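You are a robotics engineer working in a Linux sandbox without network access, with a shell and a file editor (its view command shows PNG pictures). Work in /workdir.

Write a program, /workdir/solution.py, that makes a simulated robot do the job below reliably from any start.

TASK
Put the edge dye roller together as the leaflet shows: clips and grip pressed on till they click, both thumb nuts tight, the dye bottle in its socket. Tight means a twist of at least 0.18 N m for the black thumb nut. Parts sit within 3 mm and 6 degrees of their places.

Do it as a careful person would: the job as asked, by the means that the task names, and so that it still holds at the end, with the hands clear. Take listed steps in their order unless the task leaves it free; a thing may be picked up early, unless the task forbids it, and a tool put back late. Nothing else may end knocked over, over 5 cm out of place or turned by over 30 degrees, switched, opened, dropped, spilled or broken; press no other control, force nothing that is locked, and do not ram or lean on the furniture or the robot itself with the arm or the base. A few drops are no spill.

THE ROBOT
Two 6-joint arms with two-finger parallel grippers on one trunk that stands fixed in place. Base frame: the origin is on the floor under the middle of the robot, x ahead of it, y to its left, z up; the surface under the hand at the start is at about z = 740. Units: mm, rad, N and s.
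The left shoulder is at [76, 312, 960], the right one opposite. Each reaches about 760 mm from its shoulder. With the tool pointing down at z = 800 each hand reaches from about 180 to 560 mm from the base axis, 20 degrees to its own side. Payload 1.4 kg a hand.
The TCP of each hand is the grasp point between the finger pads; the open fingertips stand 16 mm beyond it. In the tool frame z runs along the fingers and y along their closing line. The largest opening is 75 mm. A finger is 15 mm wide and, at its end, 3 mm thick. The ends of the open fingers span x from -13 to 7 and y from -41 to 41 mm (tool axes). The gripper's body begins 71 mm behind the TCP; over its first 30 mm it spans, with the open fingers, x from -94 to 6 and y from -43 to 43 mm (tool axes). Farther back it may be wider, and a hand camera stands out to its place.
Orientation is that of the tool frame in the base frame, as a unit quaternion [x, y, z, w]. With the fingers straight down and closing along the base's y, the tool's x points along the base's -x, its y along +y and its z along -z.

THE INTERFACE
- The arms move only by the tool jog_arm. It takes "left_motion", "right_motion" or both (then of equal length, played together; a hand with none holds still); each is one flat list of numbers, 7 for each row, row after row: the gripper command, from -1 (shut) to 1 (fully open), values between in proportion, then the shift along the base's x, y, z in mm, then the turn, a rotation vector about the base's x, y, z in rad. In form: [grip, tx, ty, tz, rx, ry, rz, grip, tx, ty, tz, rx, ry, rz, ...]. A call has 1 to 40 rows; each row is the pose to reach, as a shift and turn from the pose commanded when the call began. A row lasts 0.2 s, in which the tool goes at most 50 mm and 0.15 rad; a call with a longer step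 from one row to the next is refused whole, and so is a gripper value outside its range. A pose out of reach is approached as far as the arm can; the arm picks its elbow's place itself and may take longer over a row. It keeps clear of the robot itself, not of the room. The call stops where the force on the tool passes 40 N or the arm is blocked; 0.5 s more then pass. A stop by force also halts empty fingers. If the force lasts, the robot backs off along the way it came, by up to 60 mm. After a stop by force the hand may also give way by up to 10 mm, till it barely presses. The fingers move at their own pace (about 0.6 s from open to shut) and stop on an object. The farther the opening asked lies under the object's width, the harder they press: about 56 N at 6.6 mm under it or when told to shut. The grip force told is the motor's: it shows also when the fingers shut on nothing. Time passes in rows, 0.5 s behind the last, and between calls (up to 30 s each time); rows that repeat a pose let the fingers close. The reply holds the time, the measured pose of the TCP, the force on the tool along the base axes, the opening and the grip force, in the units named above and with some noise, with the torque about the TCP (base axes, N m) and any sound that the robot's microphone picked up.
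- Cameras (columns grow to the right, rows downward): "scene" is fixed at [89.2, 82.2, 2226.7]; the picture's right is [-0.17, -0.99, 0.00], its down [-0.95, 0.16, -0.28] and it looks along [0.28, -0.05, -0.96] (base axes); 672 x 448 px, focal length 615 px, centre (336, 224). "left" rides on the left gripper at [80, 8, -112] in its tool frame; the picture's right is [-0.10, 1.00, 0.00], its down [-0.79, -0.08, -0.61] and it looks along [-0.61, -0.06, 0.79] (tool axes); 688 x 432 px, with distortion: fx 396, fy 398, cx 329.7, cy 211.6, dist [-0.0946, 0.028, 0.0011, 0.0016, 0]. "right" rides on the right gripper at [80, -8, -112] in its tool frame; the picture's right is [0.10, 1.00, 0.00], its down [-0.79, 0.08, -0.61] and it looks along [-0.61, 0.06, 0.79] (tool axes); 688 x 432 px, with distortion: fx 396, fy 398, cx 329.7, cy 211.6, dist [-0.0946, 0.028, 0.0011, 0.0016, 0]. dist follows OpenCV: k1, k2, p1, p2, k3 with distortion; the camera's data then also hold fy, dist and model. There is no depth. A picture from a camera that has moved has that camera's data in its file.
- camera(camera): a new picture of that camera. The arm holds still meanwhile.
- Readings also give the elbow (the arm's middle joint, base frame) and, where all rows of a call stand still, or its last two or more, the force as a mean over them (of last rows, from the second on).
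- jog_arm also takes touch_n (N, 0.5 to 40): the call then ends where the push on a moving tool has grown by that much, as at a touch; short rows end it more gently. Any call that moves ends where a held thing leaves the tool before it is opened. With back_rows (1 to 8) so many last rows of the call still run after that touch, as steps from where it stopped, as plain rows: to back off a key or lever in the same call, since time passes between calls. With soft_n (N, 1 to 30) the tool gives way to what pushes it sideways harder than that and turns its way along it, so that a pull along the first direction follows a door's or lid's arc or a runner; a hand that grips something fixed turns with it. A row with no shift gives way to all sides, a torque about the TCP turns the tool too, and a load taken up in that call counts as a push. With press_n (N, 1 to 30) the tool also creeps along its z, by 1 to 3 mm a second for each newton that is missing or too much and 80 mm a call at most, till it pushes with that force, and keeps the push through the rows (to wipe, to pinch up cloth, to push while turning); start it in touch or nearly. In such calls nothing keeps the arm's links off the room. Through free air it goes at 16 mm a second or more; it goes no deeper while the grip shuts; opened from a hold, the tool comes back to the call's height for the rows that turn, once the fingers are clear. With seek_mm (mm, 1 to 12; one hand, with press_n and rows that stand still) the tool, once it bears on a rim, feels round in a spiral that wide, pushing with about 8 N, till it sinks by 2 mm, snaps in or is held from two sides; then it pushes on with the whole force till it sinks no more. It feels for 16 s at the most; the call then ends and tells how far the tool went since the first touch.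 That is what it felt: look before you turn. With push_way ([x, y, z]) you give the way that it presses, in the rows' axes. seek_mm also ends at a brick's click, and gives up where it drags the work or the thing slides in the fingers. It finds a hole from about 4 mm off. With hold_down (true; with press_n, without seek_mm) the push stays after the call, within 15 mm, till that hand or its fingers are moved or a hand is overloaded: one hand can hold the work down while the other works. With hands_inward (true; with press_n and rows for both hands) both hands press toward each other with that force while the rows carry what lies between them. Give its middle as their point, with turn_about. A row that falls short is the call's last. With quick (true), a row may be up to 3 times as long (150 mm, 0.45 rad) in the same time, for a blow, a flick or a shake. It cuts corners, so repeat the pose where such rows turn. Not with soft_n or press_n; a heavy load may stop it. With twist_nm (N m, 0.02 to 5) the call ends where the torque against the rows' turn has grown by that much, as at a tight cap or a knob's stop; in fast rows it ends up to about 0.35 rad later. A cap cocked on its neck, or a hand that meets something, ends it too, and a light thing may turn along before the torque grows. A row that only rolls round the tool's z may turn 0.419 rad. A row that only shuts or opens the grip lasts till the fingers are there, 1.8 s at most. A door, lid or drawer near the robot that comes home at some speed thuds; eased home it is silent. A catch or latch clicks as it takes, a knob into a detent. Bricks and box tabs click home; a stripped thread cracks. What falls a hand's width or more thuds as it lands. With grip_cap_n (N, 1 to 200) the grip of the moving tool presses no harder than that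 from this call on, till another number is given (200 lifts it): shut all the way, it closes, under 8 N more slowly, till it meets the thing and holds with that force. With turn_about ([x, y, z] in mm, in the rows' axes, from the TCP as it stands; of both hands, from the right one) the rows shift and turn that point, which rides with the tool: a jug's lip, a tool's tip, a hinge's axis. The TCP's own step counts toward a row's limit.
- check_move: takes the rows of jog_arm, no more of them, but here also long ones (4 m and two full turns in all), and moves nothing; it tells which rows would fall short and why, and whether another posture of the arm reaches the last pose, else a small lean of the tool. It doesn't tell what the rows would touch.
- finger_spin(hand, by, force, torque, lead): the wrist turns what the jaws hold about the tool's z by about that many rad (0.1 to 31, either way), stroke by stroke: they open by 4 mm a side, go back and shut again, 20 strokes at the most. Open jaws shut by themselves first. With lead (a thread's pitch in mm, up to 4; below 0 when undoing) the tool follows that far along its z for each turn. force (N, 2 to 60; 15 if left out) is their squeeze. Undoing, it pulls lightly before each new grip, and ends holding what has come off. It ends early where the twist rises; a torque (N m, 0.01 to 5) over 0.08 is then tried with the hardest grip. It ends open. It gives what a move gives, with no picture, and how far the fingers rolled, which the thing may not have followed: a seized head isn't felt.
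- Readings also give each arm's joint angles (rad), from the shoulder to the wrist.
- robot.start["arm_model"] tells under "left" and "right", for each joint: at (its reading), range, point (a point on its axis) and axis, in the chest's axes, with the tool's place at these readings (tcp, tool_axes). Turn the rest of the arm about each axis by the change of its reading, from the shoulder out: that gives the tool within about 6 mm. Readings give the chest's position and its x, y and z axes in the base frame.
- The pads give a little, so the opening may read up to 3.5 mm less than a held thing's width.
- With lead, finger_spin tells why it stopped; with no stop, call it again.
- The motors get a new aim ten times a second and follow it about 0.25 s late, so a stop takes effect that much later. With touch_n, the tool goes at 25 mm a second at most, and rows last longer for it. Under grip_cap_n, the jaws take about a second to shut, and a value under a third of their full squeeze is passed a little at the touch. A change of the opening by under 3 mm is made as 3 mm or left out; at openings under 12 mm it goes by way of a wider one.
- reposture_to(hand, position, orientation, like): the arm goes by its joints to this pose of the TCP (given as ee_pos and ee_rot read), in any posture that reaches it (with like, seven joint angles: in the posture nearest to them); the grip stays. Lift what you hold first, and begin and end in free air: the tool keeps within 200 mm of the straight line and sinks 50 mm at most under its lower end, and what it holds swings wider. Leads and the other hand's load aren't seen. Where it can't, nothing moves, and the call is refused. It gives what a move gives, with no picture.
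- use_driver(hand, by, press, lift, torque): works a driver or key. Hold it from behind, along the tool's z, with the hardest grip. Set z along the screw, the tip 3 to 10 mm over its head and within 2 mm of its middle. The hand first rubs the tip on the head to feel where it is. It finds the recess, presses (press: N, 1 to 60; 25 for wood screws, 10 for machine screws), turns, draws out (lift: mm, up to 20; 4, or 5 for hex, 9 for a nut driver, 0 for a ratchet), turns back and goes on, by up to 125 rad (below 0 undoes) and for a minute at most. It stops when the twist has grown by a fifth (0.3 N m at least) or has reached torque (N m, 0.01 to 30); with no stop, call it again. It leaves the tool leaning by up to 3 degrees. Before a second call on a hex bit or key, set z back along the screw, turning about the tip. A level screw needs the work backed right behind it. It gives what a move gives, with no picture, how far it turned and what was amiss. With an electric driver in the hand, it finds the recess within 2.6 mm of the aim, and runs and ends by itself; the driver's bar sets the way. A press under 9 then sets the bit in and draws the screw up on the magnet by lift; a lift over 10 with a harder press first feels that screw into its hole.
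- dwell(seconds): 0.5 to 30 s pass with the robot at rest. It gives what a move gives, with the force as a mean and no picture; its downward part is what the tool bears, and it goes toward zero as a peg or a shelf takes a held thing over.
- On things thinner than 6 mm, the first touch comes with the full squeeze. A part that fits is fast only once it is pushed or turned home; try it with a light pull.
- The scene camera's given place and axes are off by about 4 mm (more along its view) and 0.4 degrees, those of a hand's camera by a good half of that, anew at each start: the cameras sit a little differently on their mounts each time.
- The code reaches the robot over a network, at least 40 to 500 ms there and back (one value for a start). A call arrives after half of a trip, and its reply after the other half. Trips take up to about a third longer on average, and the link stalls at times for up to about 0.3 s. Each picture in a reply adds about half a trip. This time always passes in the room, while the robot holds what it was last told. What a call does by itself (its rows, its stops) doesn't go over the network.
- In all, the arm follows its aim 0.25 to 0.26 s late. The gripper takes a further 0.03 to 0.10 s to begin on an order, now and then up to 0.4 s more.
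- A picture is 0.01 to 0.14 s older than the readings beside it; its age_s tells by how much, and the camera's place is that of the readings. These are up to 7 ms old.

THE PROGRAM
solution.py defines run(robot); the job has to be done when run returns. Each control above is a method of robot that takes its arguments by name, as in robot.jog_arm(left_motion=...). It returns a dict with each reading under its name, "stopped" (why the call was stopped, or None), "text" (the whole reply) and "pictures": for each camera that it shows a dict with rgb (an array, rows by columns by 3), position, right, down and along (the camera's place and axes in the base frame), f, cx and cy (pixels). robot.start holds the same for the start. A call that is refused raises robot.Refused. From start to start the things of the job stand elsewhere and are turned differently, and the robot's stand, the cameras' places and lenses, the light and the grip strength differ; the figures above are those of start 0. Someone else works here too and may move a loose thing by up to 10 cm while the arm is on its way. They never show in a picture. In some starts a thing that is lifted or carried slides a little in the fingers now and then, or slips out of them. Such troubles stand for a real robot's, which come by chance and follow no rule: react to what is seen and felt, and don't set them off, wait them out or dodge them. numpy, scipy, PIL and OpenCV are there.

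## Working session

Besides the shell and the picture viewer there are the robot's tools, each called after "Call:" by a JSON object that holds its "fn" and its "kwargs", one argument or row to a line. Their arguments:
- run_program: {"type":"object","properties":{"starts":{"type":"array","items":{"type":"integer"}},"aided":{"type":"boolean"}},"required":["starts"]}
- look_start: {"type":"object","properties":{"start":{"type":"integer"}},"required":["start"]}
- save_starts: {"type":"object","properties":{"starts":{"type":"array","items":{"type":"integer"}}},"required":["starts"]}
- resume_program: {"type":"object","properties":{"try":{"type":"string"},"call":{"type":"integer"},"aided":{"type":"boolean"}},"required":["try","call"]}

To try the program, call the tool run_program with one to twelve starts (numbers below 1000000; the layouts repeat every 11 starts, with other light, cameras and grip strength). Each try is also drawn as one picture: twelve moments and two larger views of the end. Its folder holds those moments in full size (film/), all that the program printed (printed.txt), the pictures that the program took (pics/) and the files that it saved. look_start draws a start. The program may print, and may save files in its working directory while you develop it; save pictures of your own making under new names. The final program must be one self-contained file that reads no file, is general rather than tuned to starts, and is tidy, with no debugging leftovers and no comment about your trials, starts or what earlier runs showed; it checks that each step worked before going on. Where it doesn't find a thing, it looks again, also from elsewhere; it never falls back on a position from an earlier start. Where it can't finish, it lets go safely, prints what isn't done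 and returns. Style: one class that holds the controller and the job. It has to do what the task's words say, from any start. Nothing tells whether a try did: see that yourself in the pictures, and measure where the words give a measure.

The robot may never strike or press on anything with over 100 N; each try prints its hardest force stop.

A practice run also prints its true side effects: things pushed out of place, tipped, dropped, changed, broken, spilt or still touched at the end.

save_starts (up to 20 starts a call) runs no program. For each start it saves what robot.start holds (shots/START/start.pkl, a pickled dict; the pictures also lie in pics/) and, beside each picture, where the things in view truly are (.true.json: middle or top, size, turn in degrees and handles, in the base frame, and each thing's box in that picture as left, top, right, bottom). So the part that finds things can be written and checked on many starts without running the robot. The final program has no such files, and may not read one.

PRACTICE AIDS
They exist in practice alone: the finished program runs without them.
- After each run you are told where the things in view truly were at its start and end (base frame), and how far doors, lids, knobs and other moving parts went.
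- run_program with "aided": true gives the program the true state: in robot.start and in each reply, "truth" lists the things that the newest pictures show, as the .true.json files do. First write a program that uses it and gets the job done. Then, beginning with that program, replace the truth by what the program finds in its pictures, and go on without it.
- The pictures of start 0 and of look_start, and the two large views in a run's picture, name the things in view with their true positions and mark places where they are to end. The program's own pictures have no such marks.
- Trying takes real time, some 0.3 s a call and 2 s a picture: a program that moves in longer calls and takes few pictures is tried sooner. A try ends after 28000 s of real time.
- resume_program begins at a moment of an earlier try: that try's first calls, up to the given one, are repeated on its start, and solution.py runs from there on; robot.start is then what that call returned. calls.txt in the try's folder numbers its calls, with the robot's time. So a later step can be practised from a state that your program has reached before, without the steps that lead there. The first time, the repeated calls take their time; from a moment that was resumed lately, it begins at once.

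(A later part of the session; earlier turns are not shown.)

View /workdir/tmp/m0.png

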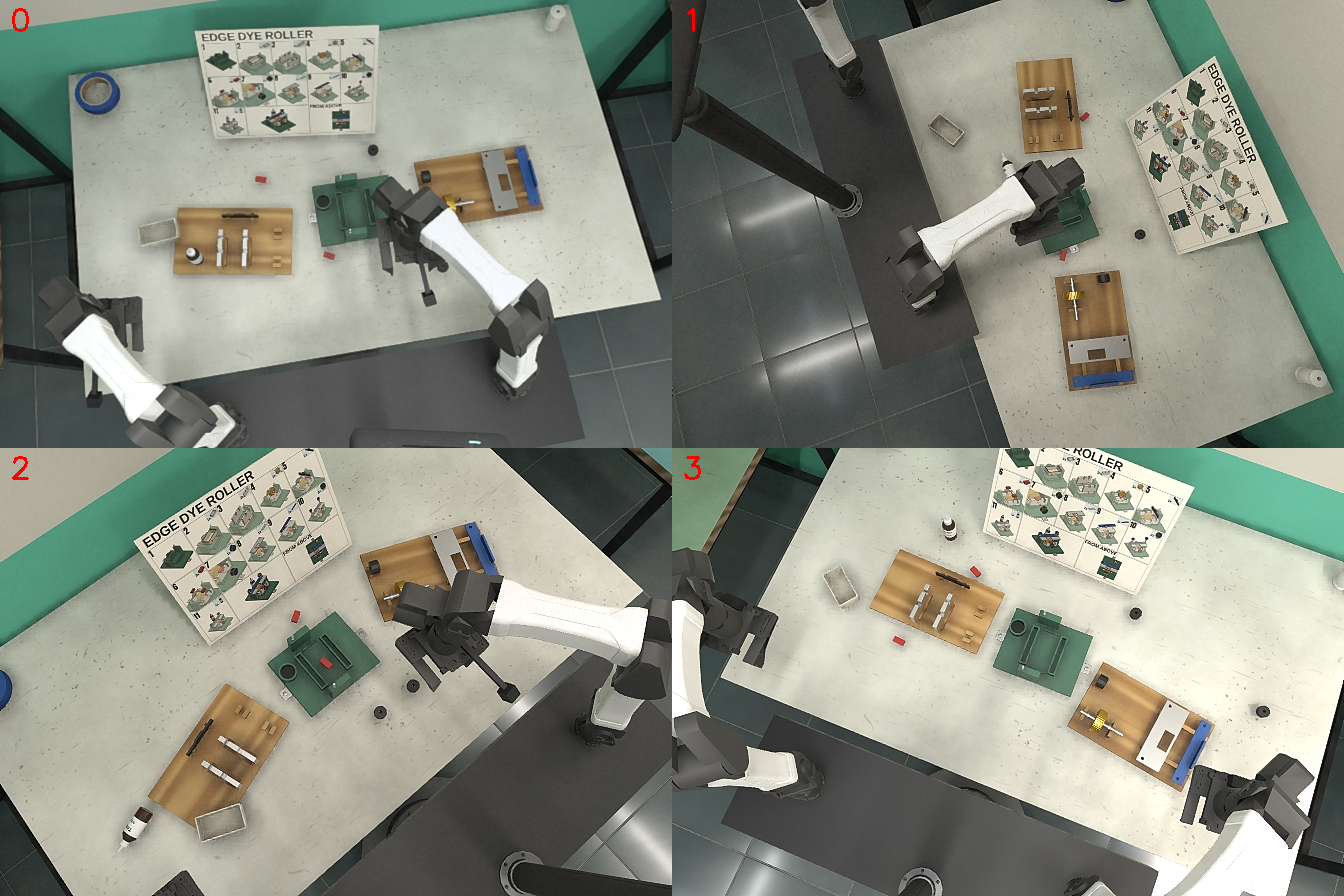

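View /workdir/tmp/m1.png

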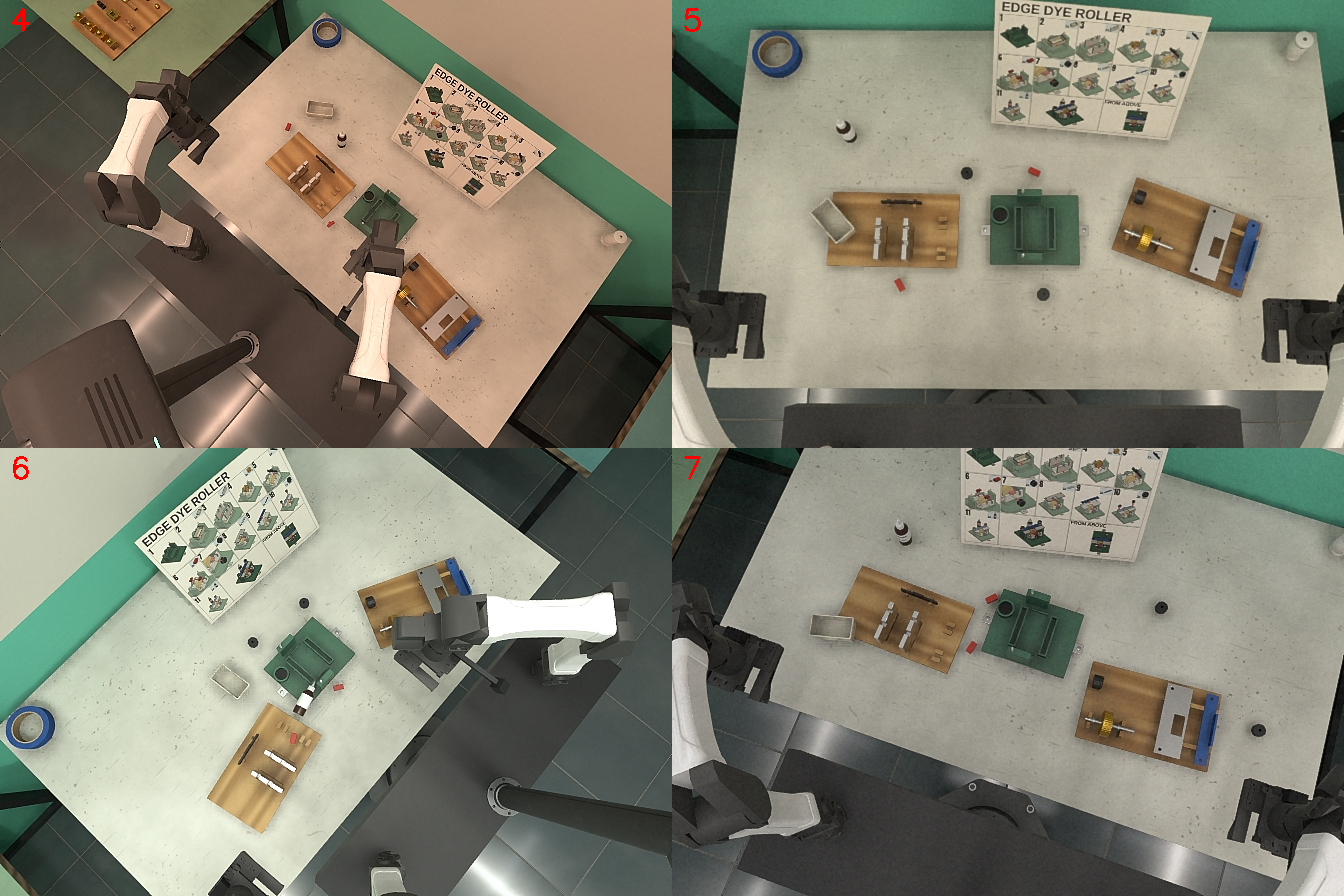

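View /workdir/tmp/m2.png

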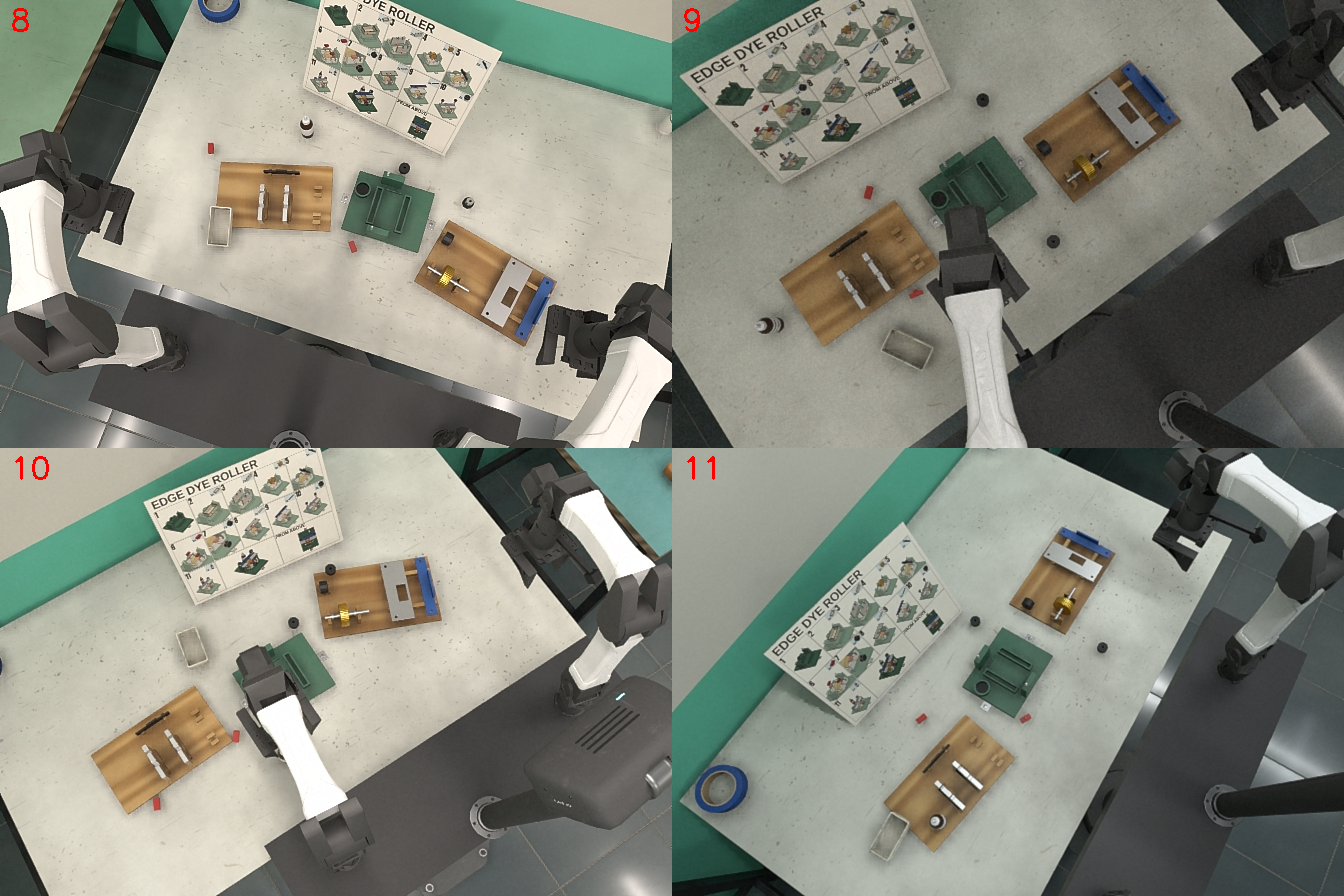

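```bash
cd /workdir; cat > tmp/tri.py <<'E'
import pickle,numpy as np
def ray(p,u,v):
    d=p['right']*(u-p['cx'])/p['f']+p['down']*(v-p['cy'])/p['f']+p['along']
    return p['position'],d/np.linalg.norm(d)
def tri(rs):
    A=sum(np.eye(3)-np.outer(d,d) for o,d in rs); b=sum((np.eye(3)-np.outer(d,d))@o for o,d in rs)
    return np.linalg.solve(A,b)
L=lambda s:pickle.load(open(f'shots/{s}/start.pkl','rb'))
a=L(0)['pictures']['scene'];b=L(11)['pictures']['scene']
for p,q in [((195,31),(765-672,655-448)),((379,26),(905-672,522-448)),((214,138),(857-672,725-448)),((373,133),(962-672,607-448))]:
    print(tri([ray(a,*p),ray(b,*q)]).round())
for s in (0,1,3,11):
    m=L(s)['arm_model']
    for h in m: print(s,h,m[h])
E
python3 tmp/tri.py; pip list 2>/dev/null; which gcc g++ cc
```

```text
[ 909.  257. 1045.]
[ 856. -144. 1045.]
[736. 270. 869.]
[ 706. -115.  832.]
0 left {'at': [-0.64472, 0.07679, 0.0, 1.69489, 1.35996, 1.58266, -0.64071], 'range': [[-2.58309, 3.01942], [-1.53589, 2.05949], [0.0, 0.0], [0.03491, 3.05433], [-1.53589, 1.53589], [0.03491, 3.10669], [-2.05949, 2.05949]], 'point': [[60.0, 300.0, -40.9], [76.0, 312.0, 0.0], [76.0, 312.0, 0.0], [92.2, 324.2, 263.2], [293.7, 475.6, 273.1], [325.8, 499.8, 199.5], [294.3, 476.6, 163.8]], 'axis': [[0.0, 0.0, -1.0], [-0.6009, 0.7993, 0.0], [0.0, 0.0, 0.0], [-0.6009, 0.7993, 0.0], [-0.6009, 0.7993, 0.0], [0.7993, 0.6009, 0.0098], [-0.0007, -0.0154, 0.9999]], 'slides': [False, False, False, False, False, False, False], 'tcp': [250.4, 478.5, 32.8], 'tool_axes': [[-1.0, -0.004, -0.0008], [-0.004, 0.9999, 0.0154], [0.0007, 0.0154, -0.9999]]}
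0 right {'at': [0.55851, 0.30561, 0.0, 1.41843, 1.41372, 1.56486, 0.55659], 'range': [[-2.58309, 3.01942], [-1.53589, 2.05949], [0.0, 0.0], [0.03491, 3.05433], [-1.53589, 1.53589], [0.03491, 3.10669], [-2.05949, 2.05949]], 'point': [[60.0, -300.0, -40.9], [76.9, -289.4, 0.0], [76.9, -289.4, 0.0], [144.3, -247.3, 251.8], [357.4, -114.1, 273.7], [391.2, -93.1, 199.8], [357.7, -113.7, 164.4]], 'axis': [[0.0, 0.0, 1.0], [-0.53, 0.848, 0.0], [0.0, 0.0, 0.0], [-0.53, 0.848, 0.0], [-0.53, 0.848, 0.0], [-0.848, -0.53, -0.0039], [0.0002, 0.0071, -1.0]], 'slides': [False, False, False, False, False, False, False], 'tcp': [313.7, -112.9, 33.4], 'tool_axes': [[-1.0, -0.002, -0.0002], [-0.002, 1.0, 0.0071], [0.0002, 0.0071, -1.0]]}
1 left {'at': [-0.34278, 0.10297, 0.0, 1.66853, 1.372, 1.58301, -0.34174], 'range': [[-2.58309, 3.01942], [-1.53589, 2.05949], [0.0, 0.0], [0.03491, 3.05433], [-1.53589, 1.53589], [0.03491, 3.10669], [-2.05949, 2.05949]], 'point': [[60.0, 300.0, -40.9], [78.8, 306.7, 0.0], [78.8, 306.7, 0.0], [104.4, 315.8, 262.6], [341.8, 400.6, 272.5], [378.8, 413.8, 198.5], [341.4, 400.9, 163.2]], 'axis': [[0.0, 0.0, -1.0], [-0.3362, 0.9418, 0.0], [0.0, 0.0, 0.0], [-0.3362, 0.9418, 0.0], [-0.3362, 0.9418, 0.0], [0.9418, 0.3362, -0.002], [0.006, -0.0108, 0.9999]], 'slides': [False, False, False, False, False, False, False], 'tcp': [296.6, 402.3, 32.5], 'tool_axes': [[-1.0, -0.0012, 0.006], [-0.0011, 0.9999, 0.0108], [-0.006, 0.0108, -0.9999]]}
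1 right {'at': [0.244, 0.18029, 0.0, 1.57411, 1.38317, 1.56591, 0.24452], 'range': [[-2.58309, 3.01942], [-1.53589, 2.05949], [0.0, 0.0], [0.03491, 3.05433], [-1.53589, 1.53589], [0.03491, 3.10669], [-2.05949, 2.05949]], 'point': [[60.0, -300.0, -40.9], [79.4, -295.1, 0.0], [79.4, -295.1, 0.0], [125.3, -283.7, 259.7], [369.7, -222.9, 274.0], [408.3, -213.3, 200.2], [370.1, -222.6, 164.7]], 'axis': [[0.0, 0.0, 1.0], [-0.2415, 0.9704, 0.0], [0.0, 0.0, 0.0], [-0.2415, 0.9704, 0.0], [-0.2415, 0.9704, 0.0], [-0.9704, -0.2415, -0.0041], [0.0028, 0.0057, -1.0]], 'slides': [False, False, False, False, False, False, False], 'tcp': [326.5, -221.9, 33.6], 'tool_axes': [[-1.0, 0.0005, -0.0028], [0.0005, 1.0, 0.0057], [0.0028, 0.0057, -1.0]]}
3 left {'at': [-0.66305, 0.06859, 0.0, 1.70554, 1.36014, 1.58162, -0.66078], 'range': [[-2.58309, 3.01942], [-1.53589, 2.05949], [0.0, 0.0], [0.03491, 3.05433], [-1.53589, 1.53589], [0.03491, 3.10669], [-2.05949, 2.05949]], 'point': [[60.0, 300.0, -40.9], [75.8, 312.3, 0.0], [75.8, 312.3, 0.0], [90.0, 323.4, 263.4], [288.7, 478.6, 272.7], [320.2, 503.2, 199.0], [289.1, 479.4, 163.4]], 'axis': [[0.0, 0.0, -1.0], [-0.6155, 0.7881, 0.0], [0.0, 0.0, 0.0], [-0.6155, 0.7881, 0.0], [-0.6155, 0.7881, 0.0], [0.7881, 0.6155, 0.0073], [0.0009, -0.0131, 0.9999]], 'slides': [False, False, False, False, False, False, False], 'tcp': [244.9, 481.0, 32.4], 'tool_axes': [[-1.0, -0.0022, 0.0009], [-0.0022, 0.9999, 0.0131], [-0.0009, 0.0131, -0.9999]]}
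3 right {'at': [-0.49166, 0.08308, 0.0, 1.69262, 1.35822, 1.57952, -0.4873], 'range': [[-2.58309, 3.01942], [-1.53589, 2.05949], [0.0, 0.0], [0.03491, 3.05433], [-1.53589, 1.53589], [0.03491, 3.10669], [-2.05949, 2.05949]], 'point': [[60.0, -300.0, -40.9], [77.6, -309.4, 0.0], [77.6, -309.4, 0.0], [96.9, -319.8, 263.1], [319.2, -438.8, 272.0], [354.5, -457.7, 198.3], [319.8, -439.4, 162.7]], 'axis': [[0.0, 0.0, 1.0], [0.472, 0.8816, 0.0], [0.0, 0.0, 0.0], [0.472, 0.8816, 0.0], [0.472, 0.8816, 0.0], [-0.8815, 0.472, -0.0078], [0.0028, -0.0113, -0.9999]], 'slides': [False, False, False, False, False, False, False], 'tcp': [276.1, -440.7, 31.6], 'tool_axes': [[-1.0, 0.0044, -0.0028], [0.0044, 0.9999, -0.0113], [0.0028, -0.0113, -0.9999]]}
11 left {'at': [-0.64472, 0.07662, 0.0, 1.69925, 1.35595, 1.58214, -0.64088], 'range': [[-2.58309, 3.01942], [-1.53589, 2.05949], [0.0, 0.0], [0.03491, 3.05433], [-1.53589, 1.53589], [0.03491, 3.10669], [-2.05949, 2.05949]], 'point': [[60.0, 300.0, -40.9], [76.0, 312.0, 0.0], [76.0, 312.0, 0.0], [92.2, 324.2, 263.2], [293.6, 475.7, 272.0], [325.8, 499.9, 198.4], [294.2, 476.6, 162.7]], 'axis': [[0.0, 0.0, -1.0], [-0.601, 0.7992, 0.0], [0.0, 0.0, 0.0], [-0.601, 0.7992, 0.0], [-0.601, 0.7992, 0.0], [0.7992, 0.601, 0.0095], [-0.0008, -0.0148, 0.9999]], 'slides': [False, False, False, False, False, False, False], 'tcp': [250.3, 478.4, 31.7], 'tool_axes': [[-1.0, -0.0041, -0.0009], [-0.0041, 0.9999, 0.0148], [0.0008, 0.0148, -0.9999]]}
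11 right {'at': [-0.51103, 0.08151, 0.0, 1.69681, 1.35577, 1.57952, -0.51156], 'range': [[-2.58309, 3.01942], [-1.53589, 2.05949], [0.0, 0.0], [0.03491, 3.05433], [-1.53589, 1.53589], [0.03491, 3.10669], [-2.05949, 2.05949]], 'point': [[60.0, -300.0, -40.9], [77.5, -309.8, 0.0], [77.5, -309.8, 0.0], [96.2, -320.3, 263.1], [316.1, -443.6, 271.3], [351.0, -463.2, 197.6], [316.7, -444.3, 162.0]], 'axis': [[0.0, 0.0, 1.0], [0.4891, 0.8722, 0.0], [0.0, 0.0, 0.0], [0.4891, 0.8722, 0.0], [0.4891, 0.8722, 0.0], [-0.8722, 0.4891, -0.0074], [0.0021, -0.0113, -0.9999]], 'slides': [False, False, False, False, False, False, False], 'tcp': [272.9, -445.8, 31.0], 'tool_axes': [[-1.0, -0.0004, -0.0021], [-0.0004, 0.9999, -0.0113], [0.0021, -0.0113, -0.9999]]}which: no gcc in (/usr/local/sbin:/usr/local/bin:/usr/sbin:/usr/bin:/sbin:/bin)
which: no g++ in (/usr/local/sbin:/usr/local/bin:/usr/sbin:/usr/bin:/sbin:/bin)
which: no cc in (/usr/local/sbin:/usr/local/bin:/usr/sbin:/usr/bin:/sbin:/bin)
```

```bash
cd /workdir; cat > solution.py <<'E'
import numpy as np, pickle, os, sys, time
from scipy.spatial.transform import Rotation as Rot
DOWN=np.array([[-1,0,0],[0,1,0],[0,0,-1.]])
def Rz(a): return Rot.from_rotvec([0,0,np.radians(a)]).as_matrix()
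def Ry(a): return Rot.from_rotvec([0,np.radians(a),0]).as_matrix()
class C:
    def __init__(s,robot):
        s.r=robot; s.last=robot.start; s.log=[]
        s.cmd={h:(np.array(s.last[h+'_ee_pos'],float),Rot.from_quat(s.last[h+'_ee_rot']).as_matrix()) for h in('left','right')}
        s.g={'left':1,'right':1}
    def move(s,h,p,R,g=None,**k):
        if g is not None: s.g[h]=g
        p0,R0=s.cmd[h]; d=np.array(p,float)-p0; rv=Rot.from_matrix(R@R0.T).as_rotvec()
        n=int(max(np.linalg.norm(d)/35,np.linalg.norm(rv)/.12))+1
        rows=[]
        for i in list(range(1,n+1))+[n]: rows+= [s.g[h],*(d*i/n),*(rv*i/n)]
        s.last=s.r.jog_arm(**{h+'_motion':[float(x) for x in rows]},**k)
        s.cmd[h]=(np.array(p,float),R)
        print('MOVE',h,p,'\n',s.last['text'],list(s.last['pictures']))
    def cam(s,h):
        r=s.r.camera(camera=h); print('CAM',r['text'],list(r.keys())); s.log.append(r); return r
def run(robot):
    print(os.getcwd(),os.path.exists('/workdir/tmp/tri.py'),sys.version, [x for x in dir(robot) if x[0]!='_'])
    c=C(robot)
    print(robot.start.get('truth'))
    for y,z,pit in[(-40,1000,50),(40,1050,55),(40,950,60)]:
        c.move('right',[560,y,z],Rz(10)@Ry(-pit)@DOWN); c.cam('right')
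    c.move('right',[420,-60,950],DOWN); c.cam('right')
    c.move('right',[300,-450,990],DOWN)
    for y,z,pit in[(200,1000,50),(200,950,60)]:
        c.move('left',[560,y,z],Rz(-10)@Ry(-pit)@DOWN); c.cam('left')
    r=c.cam('scene'); print(r.get('truth'))
    pickle.dump(c.log,open('log.pkl','wb'))
E
```

```text
(no output)
```

Call:
{"fn": "run_program", "kwargs": {
  "starts": [0],
  "aided": true
}}

```text
start 0: the program ran to its end; ended at 17 s after 14 calls; force stops 0; side effects: none; picture: runs/003_start0/film.png
truly, at the start (base frame, mm): dye trough middle [550.0, 440.0, 759.0], turned 3.0 degrees; small dye bottle middle [471.0, 356.0, 797.0], turned 77.0 degrees; bearing cheek middle [480.0, 293.0, 772.0], turned -100.0 degrees; bearing cheek middle [470.0, 233.0, 772.0], turned -100.0 degrees; black wiper bar middle [562.0, 238.0, 761.0], turned -100.0 degrees; brass roller middle [497.0, -286.0, 781.0], turned -180.0 degrees; steel work plate middle [547.0, -423.0, 763.0], turned -90.0 degrees; blue guide fence middle [548.0, -497.0, 771.0], turned -90.0 degrees; red bearing clip middle [428.0, 35.0, 747.0], turned 153.0 degrees; red bearing clip middle [653.0, 175.0, 747.0], turned -17.0 degrees; black turning grip middle [586.0, -241.0, 765.0], turned -90.0 degrees; black thumb nut middle [352.0, -235.0, 752.0], turned -77.0 degrees; black thumb nut middle [682.0, -122.0, 752.0], turned -34.0 degrees; roller parts board middle [505.0, 263.0, 750.0], turned -100.0 degrees; roller rest middle [547.0, -372.0, 762.0], turned -90.0 degrees
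truly, at the end (base frame, mm): dye trough middle [550.0, 440.0, 759.0], turned 3.0 degrees; small dye bottle middle [471.0, 356.0, 797.0], turned 77.0 degrees; bearing cheek middle [470.0, 233.0, 772.0], turned -100.0 degrees; brass roller middle [497.0, -286.0, 781.0], turned -180.0 degrees; steel work plate middle [547.0, -423.0, 763.0], turned -90.0 degrees; blue guide fence middle [548.0, -497.0, 771.0], turned -90.0 degrees; red bearing clip middle [428.0, 35.0, 747.0], turned 153.0 degrees; black turning grip middle [586.0, -241.0, 765.0], turned -90.0 degrees; black thumb nut middle [352.0, -235.0, 752.0], turned -77.0 degrees; black thumb nut middle [682.0, -122.0, 752.0], turned -34.0 degrees; roller parts board middle [505.0, 263.0, 750.0], turned -100.0 degrees; roller rest middle [547.0, -372.0, 762.0], turned -90.0 degrees; leaflet middle [855.0, 58.0, 873.0], turned -97.0 degrees
.0, 0.0, 0.0], [0.0, 1.0, 0.0], [0.0, 0.0, 1.0]] []
CAM taken ['stopped', 'text', 'taken', 'truth', 'pictures']
CAM taken ['stopped', 'text', 'taken', 'truth', 'pictures']
[{'name': 'dye trough', 'centre': [550.0, 440.0, 759.0], 'size': [52.0, 96.0, 28.0], 'yaw': 3.0, 'tilt': 6, 'foot_top_z': [740.0, 779.0]}, {'name': 'small dye bottle', 'centre': [471.0, 356.0, 797.0], 'size': [32.0, 32.0, 97.0], 'yaw': 77.0, 'tilt': 0, 'foot_top_z': [749.0, 846.0]}, {'name': 'bearing cheek', 'centre': [480.0, 293.0, 772.0], 'size': [10.0, 90.0, 46.0], 'yaw': -100.0, 'tilt': 0, 'foot_top_z': [749.0, 795.0]}, {'name': 'bearing cheek', 'centre': [470.0, 233.0, 772.0], 'size': [10.0, 90.0, 46.0], 'yaw': -100.0, 'tilt': 0, 'foot_top_z': [749.0, 795.0]}, {'name': 'black wiper bar', 'centre': [562.0, 238.0, 761.0], 'size': [92.0, 5.0, 24.0], 'yaw': -100.0, 'tilt': 0, 'foot_top_z': [749.0, 773.0]},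 {'name': 'brass roller', 'centre': [497.0, -286.0, 781.0], 'size': [56.0, 56.0, 110.0], 'yaw': -180.0, 'tilt': 90, 'foot_top_z': [748.0, 814.0]}, {'name': 'steel work plate', 'centre': [547.0, -423.0, 763.0], 'size': [58.0, 160.0, 5.0], 'yaw': -90.0, 'tilt': 0, 'foot_top_z': [761.0, 766.0]}, {'name': 'blue guide fence', 'centre': [548.0, -497.0, 771.0], 'size': [27.0, 160.0, 20.0], 'yaw': -90.0, 'tilt': 0, 'foot_top_z': [761.0, 781.0]}, {'name': 'red bearing clip', 'centre': [428.0, 35.0, 747.0], 'size': [14.0, 28.0, 14.0], 'yaw': 153.0, 'tilt': 180, 'foot_top_z': [740.0, 754.0]}, {'name': 'red bearing clip', 'centre': [653.0, 175.0, 747.0], 'size': [14.0, 28.0, 14.0], 'yaw': -17.0, 'tilt': 0, 'foot_top_z': [740.0, 755.0]}, {'name': 'black turning grip', 'centre': [586.0, -241.0, 765.0], 'size': [32.0, 32.0, 21.0], 'yaw': -90.0, 'tilt': 89, 'foot_top_z': [749.0, 781.0]}, {'name': 'black thumb nut', 'centre': [352.0, -235.0, 752.0], 'size': [28.0, 28.0, 25.0], 'yaw': -77.0, 'tilt': 0, 'foot_top_z': [740.0, 765.0]}, {'name': 'black thumb nut', 'centre': [682.0, -122.0, 752.0], 'size': [28.0, 28.0, 25.0], 'yaw': -34.0, 'tilt': 0, 'foot_top_z': [740.0, 765.0]}, {'name': 'roller parts board', 'centre': [505.0, 263.0, 750.0], 'size': [290.0, 170.0, 21.0], 'yaw': -100.0, 'tilt': 0, 'foot_top_z': [740.0, 761.0]}, {'name': 'roller rest', 'centre': [547.0, -372.0, 762.0], 'size': [300.0, 180.0, 44.0], 'yaw': -90.0, 'tilt': 0, 'foot_top_z': [740.0, 784.0]}, {'name': 'leaflet', 'centre': [855.0, 58.0, 873.0], 'size': [420.0, 193.0, 265.0], 'yaw': -97.0, 'tilt': 0, 'foot_top_z': [740.0, 1005.0]}]
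```

```bash
cd /workdir; ls -R runs/003_start0; head -c 5000 runs/003_start0/printed.txt; cat runs/003_start0/calls.txt | cut -c1-200
```

```text
runs/003_start0:
calls.txt
film
film.png
log.pkl
pics
printed.txt
solution.py

runs/003_start0/film:
00_0s.png
01_0s.png
02_6s.png
03_6s.png
04_6s.png
05_12s.png
06_12s.png
07_17s.png
08_17s.png
09_17s.png
10_17s.png
11_17s.png

runs/003_start0/pics:
000_left.json
000_left.png
000_right.json
000_right.png
000_scene.json
000_scene.png
002_right.json
002_right.png
004_right.json
004_right.png
007_right.json
007_right.png
009_right.json
009_right.png
013_left.json
013_left.png
015_left.json
015_left.png
016_scene.json
016_scene.png
/workdir/runs/003_start0 True 3.13.15 (main, Aug  5 2026, 12:25:43) [GCC 15.3.0] ['Refused', 'start']
[{'name': 'dye trough', 'centre': [550.0, 440.0, 759.0], 'size': [52.0, 96.0, 28.0], 'yaw': 3.0, 'tilt': 6, 'foot_top_z': [740.0, 779.0]}, {'name': 'small dye bottle', 'centre': [471.0, 356.0, 797.0], 'size': [32.0, 32.0, 97.0], 'yaw': 77.0, 'tilt': 0, 'foot_top_z': [749.0, 846.0]}, {'name': 'bearing cheek', 'centre': [480.0, 293.0, 772.0], 'size': [10.0, 90.0, 46.0], 'yaw': -100.0, 'tilt': 0, 'foot_top_z': [749.0, 795.0]}, {'name': 'bearing cheek', 'centre': [470.0, 233.0, 772.0], 'size': [10.0, 90.0, 46.0], 'yaw': -100.0, 'tilt': 0, 'foot_top_z': [749.0, 795.0]}, {'name': 'black wiper bar', 'centre': [562.0, 238.0, 761.0], 'size': [92.0, 5.0, 24.0], 'yaw': -100.0, 'tilt': 0, 'foot_top_z': [749.0, 773.0]}, {'name': 'brass roller', 'centre': [497.0, -286.0, 781.0], 'size': [56.0, 56.0, 110.0], 'yaw': -180.0, 'tilt': 90, 'foot_top_z': [748.0, 814.0]}, {'name': 'steel work plate', 'centre': [547.0, -423.0, 763.0], 'size': [58.0, 160.0, 5.0], 'yaw': -90.0, 'tilt': 0, 'foot_top_z': [761.0, 766.0]}, {'name':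 'blue guide fence', 'centre': [548.0, -497.0, 771.0], 'size': [27.0, 160.0, 20.0], 'yaw': -90.0, 'tilt': 0, 'foot_top_z': [761.0, 781.0]}, {'name': 'red bearing clip', 'centre': [428.0, 35.0, 747.0], 'size': [14.0, 28.0, 14.0], 'yaw': 153.0, 'tilt': 180, 'foot_top_z': [740.0, 754.0]}, {'name': 'red bearing clip', 'centre': [653.0, 175.0, 747.0], 'size': [14.0, 28.0, 14.0], 'yaw': -17.0, 'tilt': 0, 'foot_top_z': [740.0, 755.0]}, {'name': 'black turning grip', 'centre': [586.0, -241.0, 765.0], 'size': [32.0, 32.0, 21.0], 'yaw': -90.0, 'tilt': 89, 'foot_top_z': [749.0, 781.0]}, {'name': 'black thumb nut', 'centre': [352.0, -235.0, 752.0], 'size': [28.0, 28.0, 25.0], 'yaw': -77.0, 'tilt': 0, 'foot_top_z': [740.0, 765.0]}, {'name': 'black thumb nut', 'centre': [682.0, -122.0, 752.0], 'size': [28.0, 28.0, 25.0], 'yaw': -34.0, 'tilt': 0, 'foot_top_z': [740.0, 765.0]}, {'name': 'roller parts board', 'centre': [505.0, 263.0, 750.0], 'size': [290.0, 170.0, 21.0], 'yaw': -100.0, 'tilt': 0, 'foot_top_z': [740.0, 761.0]}, {'name': 'roller rest', 'centre': [547.0, -372.0, 762.0], 'size': [300.0, 180.0, 44.0], 'yaw': -90.0, 'tilt': 0, 'foot_top_z': [740.0, 784.0]}]
MOVE right [560, -40, 1000] 
 clock: 2.4
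left_ee_pos: [250.4, 478.7, 992.8]
left_ee_rot: [-0.002, 1.0, 0.008, 0.0]
left_wrist_force: [-0.1, 0.2, 0.4]
left_ft_torque: [-0.02, -0.02, -0.02]
left_gripper_width: 75.0
left_gripper_force: 0.1
left_joint angles: [-0.644, 0.077, 0.0, 1.695, 1.36, 1.583, -0.641]
left_elbow: [92.0, 324.0, 1223.0]
right_ee_pos: [559.2, -42.7, 1005.5]
right_ee_rot: [-0.077, 0.903, 0.039, 0.42]
right_wrist_force: [-1.8, -1.0, 0.2]
right_ft_torque: [0.03, 0.0, -0.01]
right_gripper_width: 75.0
right_gripper_force: 0.0
right_joint angles: [0.538, 0.562, 0.0, 1.199, 0.543, 1.843, 0.244]
right_elbow: [198.0, -218.0, 1182.9]
right joints allow a turn about the tool's z of: [1.745, -2.269]
chest position: [-0.1, 0.1, 960.1]
chest axes: [[1.0, 0.0, 0.0], [0.0, 1.0, 0.0], [0.0, 0.0, 1.0]] []
CAM taken ['stopped', 'text', 'taken', 'truth', 'pictures']
MOVE right [560, 40, 1050] 
 clock: 4.1
left_ee_pos: [250.4, 478.7, 992.8]
left_ee_rot: [-0.002, 1.0, 0.008, 0.0]
left_wrist_force: [1.1, -0.2, -0.6]
left_ft_torque: [0.0, 0.03, 0.03]
left_gripper_width: 75.0
left_gripper_force: 0.0
left_joint angles: [-0.644, 0.077, 0.0, 1.695, 1.36, 1.583, -0.641]
left_elbow: [92.0, 324.0, 1223.0]
right_ee_pos: [561.6, 35.3, 1055.2]
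right_ee_rot: [-0.076, 0.882, 0.041, 0.462]
right_wrist_force: [-6.8, -5.9, -4.6]
right_ft_torque: [0.04, -0.06, 0.0]
right_gripper_width: 75.0
right_gripper_force: 0.1
right_joint angles: [0.679, 0.796, 0.0, 0.663, 0.782, 1.979, 0.307]
right_elbow: [222.1, -169.0, 1145.1]
right joints allow a turn about the tool's z of: [1.745, -2.443]
chest position: [-0.1, 0.1, 960.1]
chest axes: [[1.0, 0.0, 0.0], [0.0, 1.0, 0.0], [0.0, 0.0, 1.0]] []
CAM taken ['stopped', 'text', 'taken', 'truth', 'pictures']
MOVE right [560, 40, 950] 
 clock: 5.8
left_ee_pos: [250.4, 478.7, 992.8]
left_ee_rot: [-0.002, 1.0, 0.008, 0.0]
left_wrist_force: [0.4, -0.8, -0.4]
left_ft_torque: [-0.01, 0.01, -0.01]
left_gripper_width: 75.0
left_gripper_force: 0.1
left_joint angles: [-0.644, 0.077, 0.0, 1.695, 1.36, 1.583, -0.641]
left_elbow: [92.0, 324.0, 1223.0]
right_ee_pos: [562.1, 38.8, 948.2]
right_ee_rot: [-0.075, 0.865, 0.044, 0.495]
right_wrist_force: [2.8, 1.6, 1.8]
right_ft_torque: [-0.01, 0.1, 0.01]
right_gripper_width: 75.0
right_gripper_force: 0.1
right_joint angles: [0.693, 0.695, 0.0, 1.319, 0.15, 2.011, 0.283]
right_elbow: [206.0, -178.9, 1162.9]
right joints allow a turn about the tool's z of: [1.745, -2.269]
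chest position: [-0.1, 0.1, 960.1]
chest axes: [[1.0, 0.0, 0.0], [0.0, 1.0, 0.0], [0.0, 0.0, 1.0]] []
CAM taken ['stopped', 'text', 'taken', 'truth', 'pictures']
MOVE right [420, -60, 950] 
 clock: 8.6
left_ee_pos: [250.4, 478.6, 992.8]
left_ee_rot: [-0.001 2.4 s jog_arm
2 2.6 s camera
3 4.1 s jog_arm
4 4.3 s camera
5 5.8 s jog_arm
6 6.0 s camera
7 8.6 s jog_arm
8 8.7 s camera
9 12.1 s jog_arm
10 15.3 s jog_arm
11 15.5 s camera
12 16.9 s jog_arm
13 17.0 s camera
14 17.2 s camera
```

```bash
cd /workdir; cat > tmp/mont.py <<'E'
import sys,cv2,numpy as np
# usage: mont.py out scale cols rot files...
out,sc,cols,rot=sys.argv[1],float(sys.argv[2]),int(sys.argv[3]),int(sys.argv[4])
ims=[]
for f in sys.argv[5:]:
    im=cv2.imread(f)
    if rot and 'scene' not in f: im=im[::-1,::-1].copy()
    im=cv2.resize(im,(int(688*sc),int(432*sc)),interpolation=cv2.INTER_CUBIC if sc>1 else cv2.INTER_AREA)
    cv2.putText(im,f.split('/')[-1][:-4],(5,15),0,.5,(0,0,255),1)
    ims.append(im)
while len(ims)%cols: ims.append(ims[0]*0)
cv2.imwrite(out,np.vstack([np.hstack(ims[i:i+cols]) for i in range(0,len(ims),cols)]))
E
P=runs/003_start0/pics; python3 tmp/mont.py tmp/a.png 1.3 2 1 $P/002_right.png $P/004_right.png $P/007_right.png $P/009_right.png $P/013_left.png $P/015_left.png
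```

```text
(no output)
```

View /workdir/tmp/a.png

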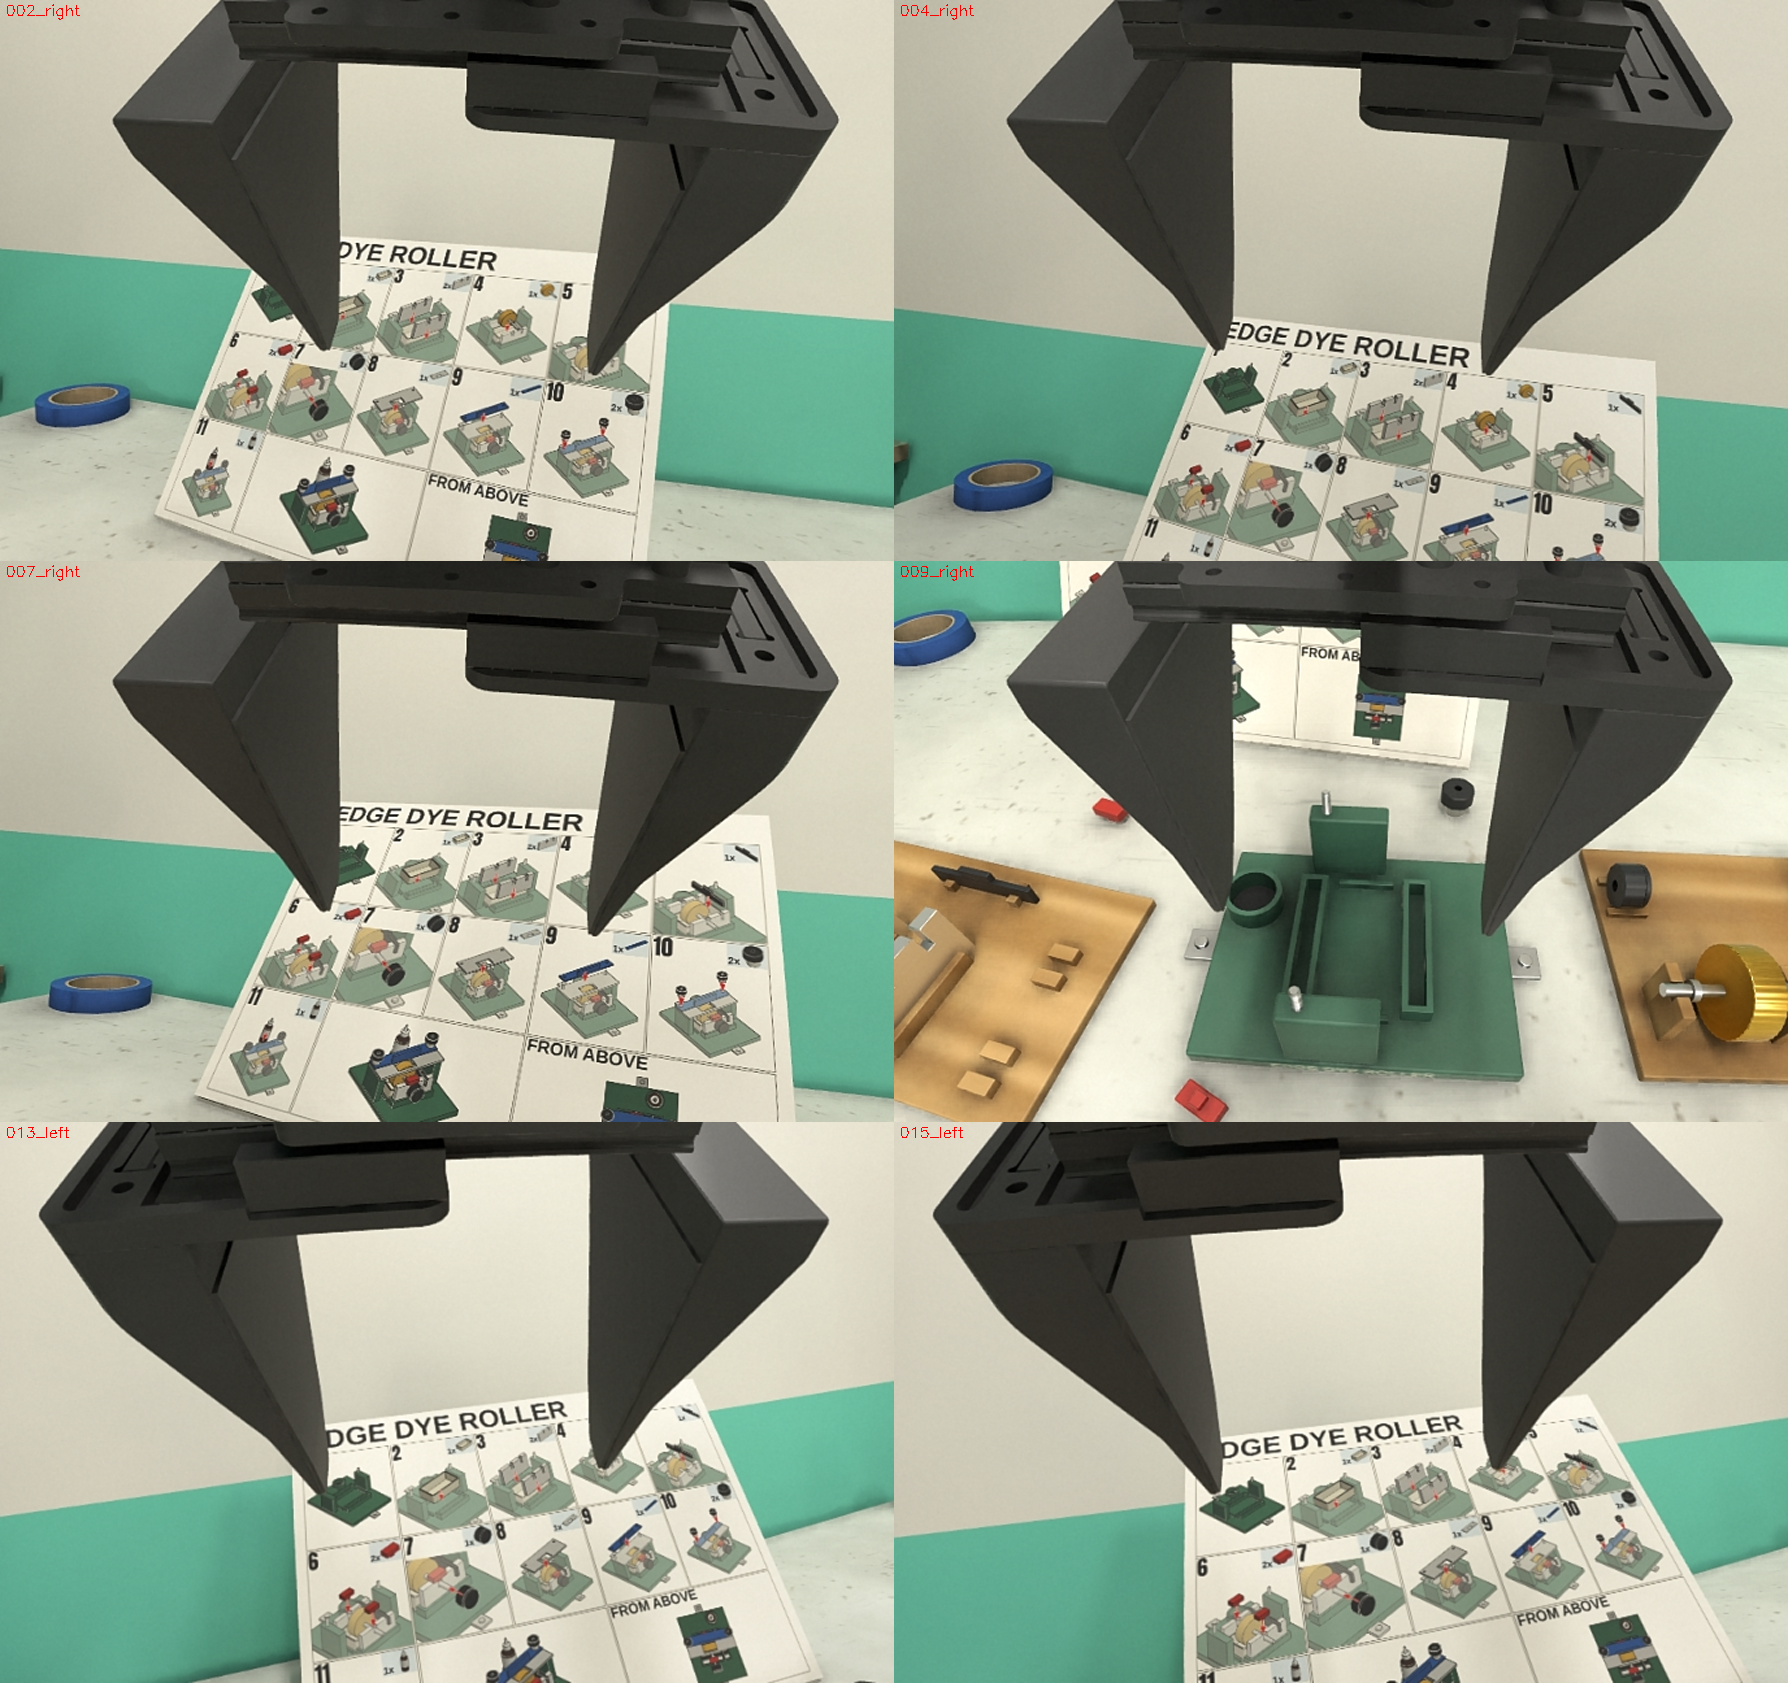

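```bash
cd /workdir; mkdir -p dev; cat > dev/lib.py <<'E'
import numpy as np, pickle, os, sys, time, cv2
from scipy.spatial.transform import Rotation as Rot
np.set_printoptions(precision=2,suppress=True,linewidth=200)
DOWN=np.array([[-1,0,0],[0,1,0],[0,0,-1.]])
def Rv(v): return cv2.Rodrigues(np.array(v,float))[0]
def rv(R): return Rot.from_matrix(R).as_rotvec()
def Rx(a): return Rv([np.radians(a),0,0])
def Ry(a): return Rv([0,np.radians(a),0])
def Rz(a): return Rv([0,0,np.radians(a)])
def T(R=np.eye(3),p=(0,0,0)):
    M=np.eye(4); M[:3,:3]=R; M[:3,3]=p; return M
inv=np.linalg.inv
J=[0,1,3,4,5,6]
class Kin:
    def __init__(s,start,h):
        m=start['arm_model'][h]; c=np.array(start['chest position'])
        s.q0=np.array(m['at'])[J]; s.lim=np.array(m['range'])[J]
        s.P=np.array(m['point'])[J]+c; s.A=np.array(m['axis'])[J]; s.A/=np.linalg.norm(s.A,axis=1)[:,None]
        R=np.array(m['tool_axes']).T; u,_,vt=np.linalg.svd(R)
        s.M=T(u@vt,np.array(m['tcp'])+c)
    def fk(s,q,jac=False):
        G=np.eye(4); ax=[];pt=[]
        for i in range(6):
            ax.append(G[:3,:3]@s.A[i]); pt.append(G[:3,:3]@s.P[i]+G[:3,3])
            R=Rv(s.A[i]*(q[i]-s.q0[i])); G=G@T(R,s.P[i]-R@s.P[i])
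        M=G@s.M
        if not jac: return M
        ax=np.array(ax);pt=np.array(pt)
        return M,np.vstack([np.cross(ax,M[:3,3]-pt).T,ax.T]),pt
    def ik(s,M,q=None,margin=.03):
        q=np.array(s.q0 if q is None else q,float)
        W=np.array([1,1,1,200,200,200.])
        for i in range(60):
            F,Jm,_=s.fk(q,True)
            e=np.r_[M[:3,3]-F[:3,3],rv(M[:3,:3]@F[:3,:3].T)]*W
            if np.linalg.norm(e)<.05: break
            A=Jm*W[:,None]
            d=np.linalg.solve(A.T@A+100*np.eye(6),A.T@e); d*=min(1,.4/abs(d).max())
            q=np.clip(q+d,s.lim[:,0]+margin,s.lim[:,1]-margin)
        return q,np.linalg.norm(e)
CAM={'left':T(np.array([[-.10,1,0],[-.79,-.08,-.61],[-.61,-.06,.79]]).T,[80,8,-112]),
     'right':T(np.array([[.10,1,0],[-.79,.08,-.61],[-.61,.06,.79]]).T,[80,-8,-112])}
def pose(r,h): return T(Rot.from_quat(r[h+'_ee_rot']).as_matrix(),r[h+'_ee_pos'])
class C:
    def __init__(s,robot):
        s.r=robot; s.last=robot.start; s.log=[]
        s.cmd={h:pose(s.last,h) for h in('left','right')}
        s.g={h:s.last[h+'_gripper_width']/37.5-1 for h in s.cmd}
        s.g={h:float(np.clip(round(s.g[h],2),-1,1)) for h in s.g}
        s.k0=pickle.load(open('/workdir/shots/0/start.pkl','rb'))
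        s.kin={h:Kin(s.k0,h) for h in s.cmd}
    def q(s,h): return np.array(s.last[h+'_joint angles'])[J]
    def move(s,h,M,g=None,v=35,hold=1,quiet=False,**k):
        if g is not None: s.g[h]=g
        M0=s.cmd[h]; d=M[:3,3]-M0[:3,3]; r=rv(M[:3,:3]@M0[:3,:3].T)
        n=int(max(np.linalg.norm(d)/v,np.linalg.norm(r)/.12))+1
        rows=[]
        for i in list(range(1,n+1))+[n]*hold: rows+= [s.g[h],*(d*i/n),*(r*i/n)]
        s.last=s.r.jog_arm(**{h+'_motion':[float(x) for x in rows]},**k)
        s.cmd[h]=M.copy(); F=pose(s.last,h)
        if not quiet:
            print('MOVE',h,M[:3,3],'err',F[:3,3]-M[:3,3],np.degrees(rv(F[:3,:3]@M[:3,:3].T)),'F',s.last[h+'_wrist_force'],'w',s.last[h+'_gripper_width'],'q',s.q(h),s.last['stopped'])
        return s.last
    def cam(s,h,tag=''):
        r=s.r.camera(camera=h); p=dict(r['pictures'][h]); p['tag']=tag; p['hand']=h; p['truth']=r.get('truth'); p['read']={k:v for k,v in s.last.items() if k not in('pictures','truth')}
        s.log.append(p); return p
    def save(s): pickle.dump(s.log,open('log.pkl','wb'))
E
cat > tmp/reach.py <<'E'
import sys; sys.path.insert(0,'/workdir/dev')
from lib import *
st=pickle.load(open('/workdir/shots/0/start.pkl','rb'))
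k=Kin(st,'right')
for s in (1,3,7):
    d=pickle.load(open(f'/workdir/shots/{s}/start.pkl','rb'))
    print(k.fk(np.array(d['right_joint angles'])[J])[:3,3],d['right_ee_pos'])
for z in (750,800,850,900,950):
  print('z',z)
  for pit in (0,10,20,30,45,60,90):
    ok=[r for r in range(100,800,10) if k.ik(T(Ry(-pit)@DOWN,[60+r,-300,z]))[1]<1]
    print('  pitch',pit,ok[0] if ok else None,ok[-1] if ok else None)
for h in ('left','right'):
    p=st['pictures'][h]; Cw=T(np.array([p['right'],p['down'],p['along']]).T,p['position'])
    print(inv(pose(st,h))@Cw)
E
python3 tmp/reach.py
```

```text
[ 326.68 -221.73  993.75] [326.5, -221.8, 993.6]
[ 275.95 -440.83  991.42] [276.1, -440.7, 991.7]
[ 282.33 -431.46  991.86] [282.2, -431.4, 991.6]
z 750
  pitch 0 100 490
  pitch 10 110 530
  pitch 20 150 570
  pitch 30 200 610
  pitch 45 260 670
  pitch 60 330 720
  pitch 90 590 750
z 800
  pitch 0 100 480
  pitch 10 100 520
  pitch 20 110 570
  pitch 30 170 610
  pitch 45 250 670
  pitch 60 300 720
  pitch 90 570 760
z 850
  pitch 0 100 470
  pitch 10 100 510
  pitch 20 100 560
  pitch 30 100 600
  pitch 45 140 660
  pitch 60 290 720
  pitch 90 540 770
z 900
  pitch 0 100 450
  pitch 10 100 500
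  pitch 20 100 540
  pitch 30 100 590
  pitch 45 120 650
  pitch 60 190 710
  pitch 90 480 770
z 950
  pitch 0 100 410
  pitch 10 100 470
  pitch 20 100 520
  pitch 30 100 570
  pitch 45 100 640
  pitch 60 160 700
  pitch 90 350 770
[[  -0.1    -0.79   -0.61   79.27]
 [   1.     -0.08   -0.06    7.99]
 [   0.     -0.61    0.79 -110.69]
 [   0.      0.      0.      1.  ]]
[[   0.1    -0.79   -0.61   79.42]
 [   1.      0.08    0.06   -7.45]
 [   0.     -0.61    0.79 -111.06]
 [   0.      0.      0.      1.  ]]
```

```bash
cd /workdir; cat > solution.py <<'E'
import sys; sys.path.insert(0,'/workdir/dev')
from lib import *
def run(robot):
    c=C(robot)
    c.move('right',T(DOWN,[300,-450,990]))
    lf=np.array([855,58,873.]); up=np.array([193*np.cos(np.radians(-7)),193*np.sin(np.radians(-7)),265]); up/=np.linalg.norm(up)
    rt=np.array([np.cos(np.radians(-97)),np.sin(np.radians(-97)),0]); n=np.cross(rt,up)
    print(n)
    for h,us in(('left',(-150,-50,50)),('right',(150,))):
      for u in us:
        for v in (70,-10,-100):
            tgt=lf+rt*u+up*v
            sh=np.array([60,300 if h=='left' else -300])
            yaw=np.degrees(np.arctan2(tgt[1]-sh[1],tgt[0]-sh[0]))*.6
            best=None
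            for d in range(60,400,10):
                for pit in (40,50,60,70):
                    R=Rz(yaw)@Ry(-pit)@DOWN
                    dirn=R@np.array([-.55,0,.83])
                    p=tgt-dirn*d
                    q,e=c.kin[h].ik(T(R,p),margin=.15)
                    if e<1 and (p-lf)@n>55 and p[2]>830 and q[2]>.5: best=T(R,p);break
                if best is not None:break
            print(d,pit)
            c.move(h,best); c.cam(h)
      if h=='left': c.move(h,T(DOWN,[280,450,990]))
    c.save()
E
```

```text
(no output)
```

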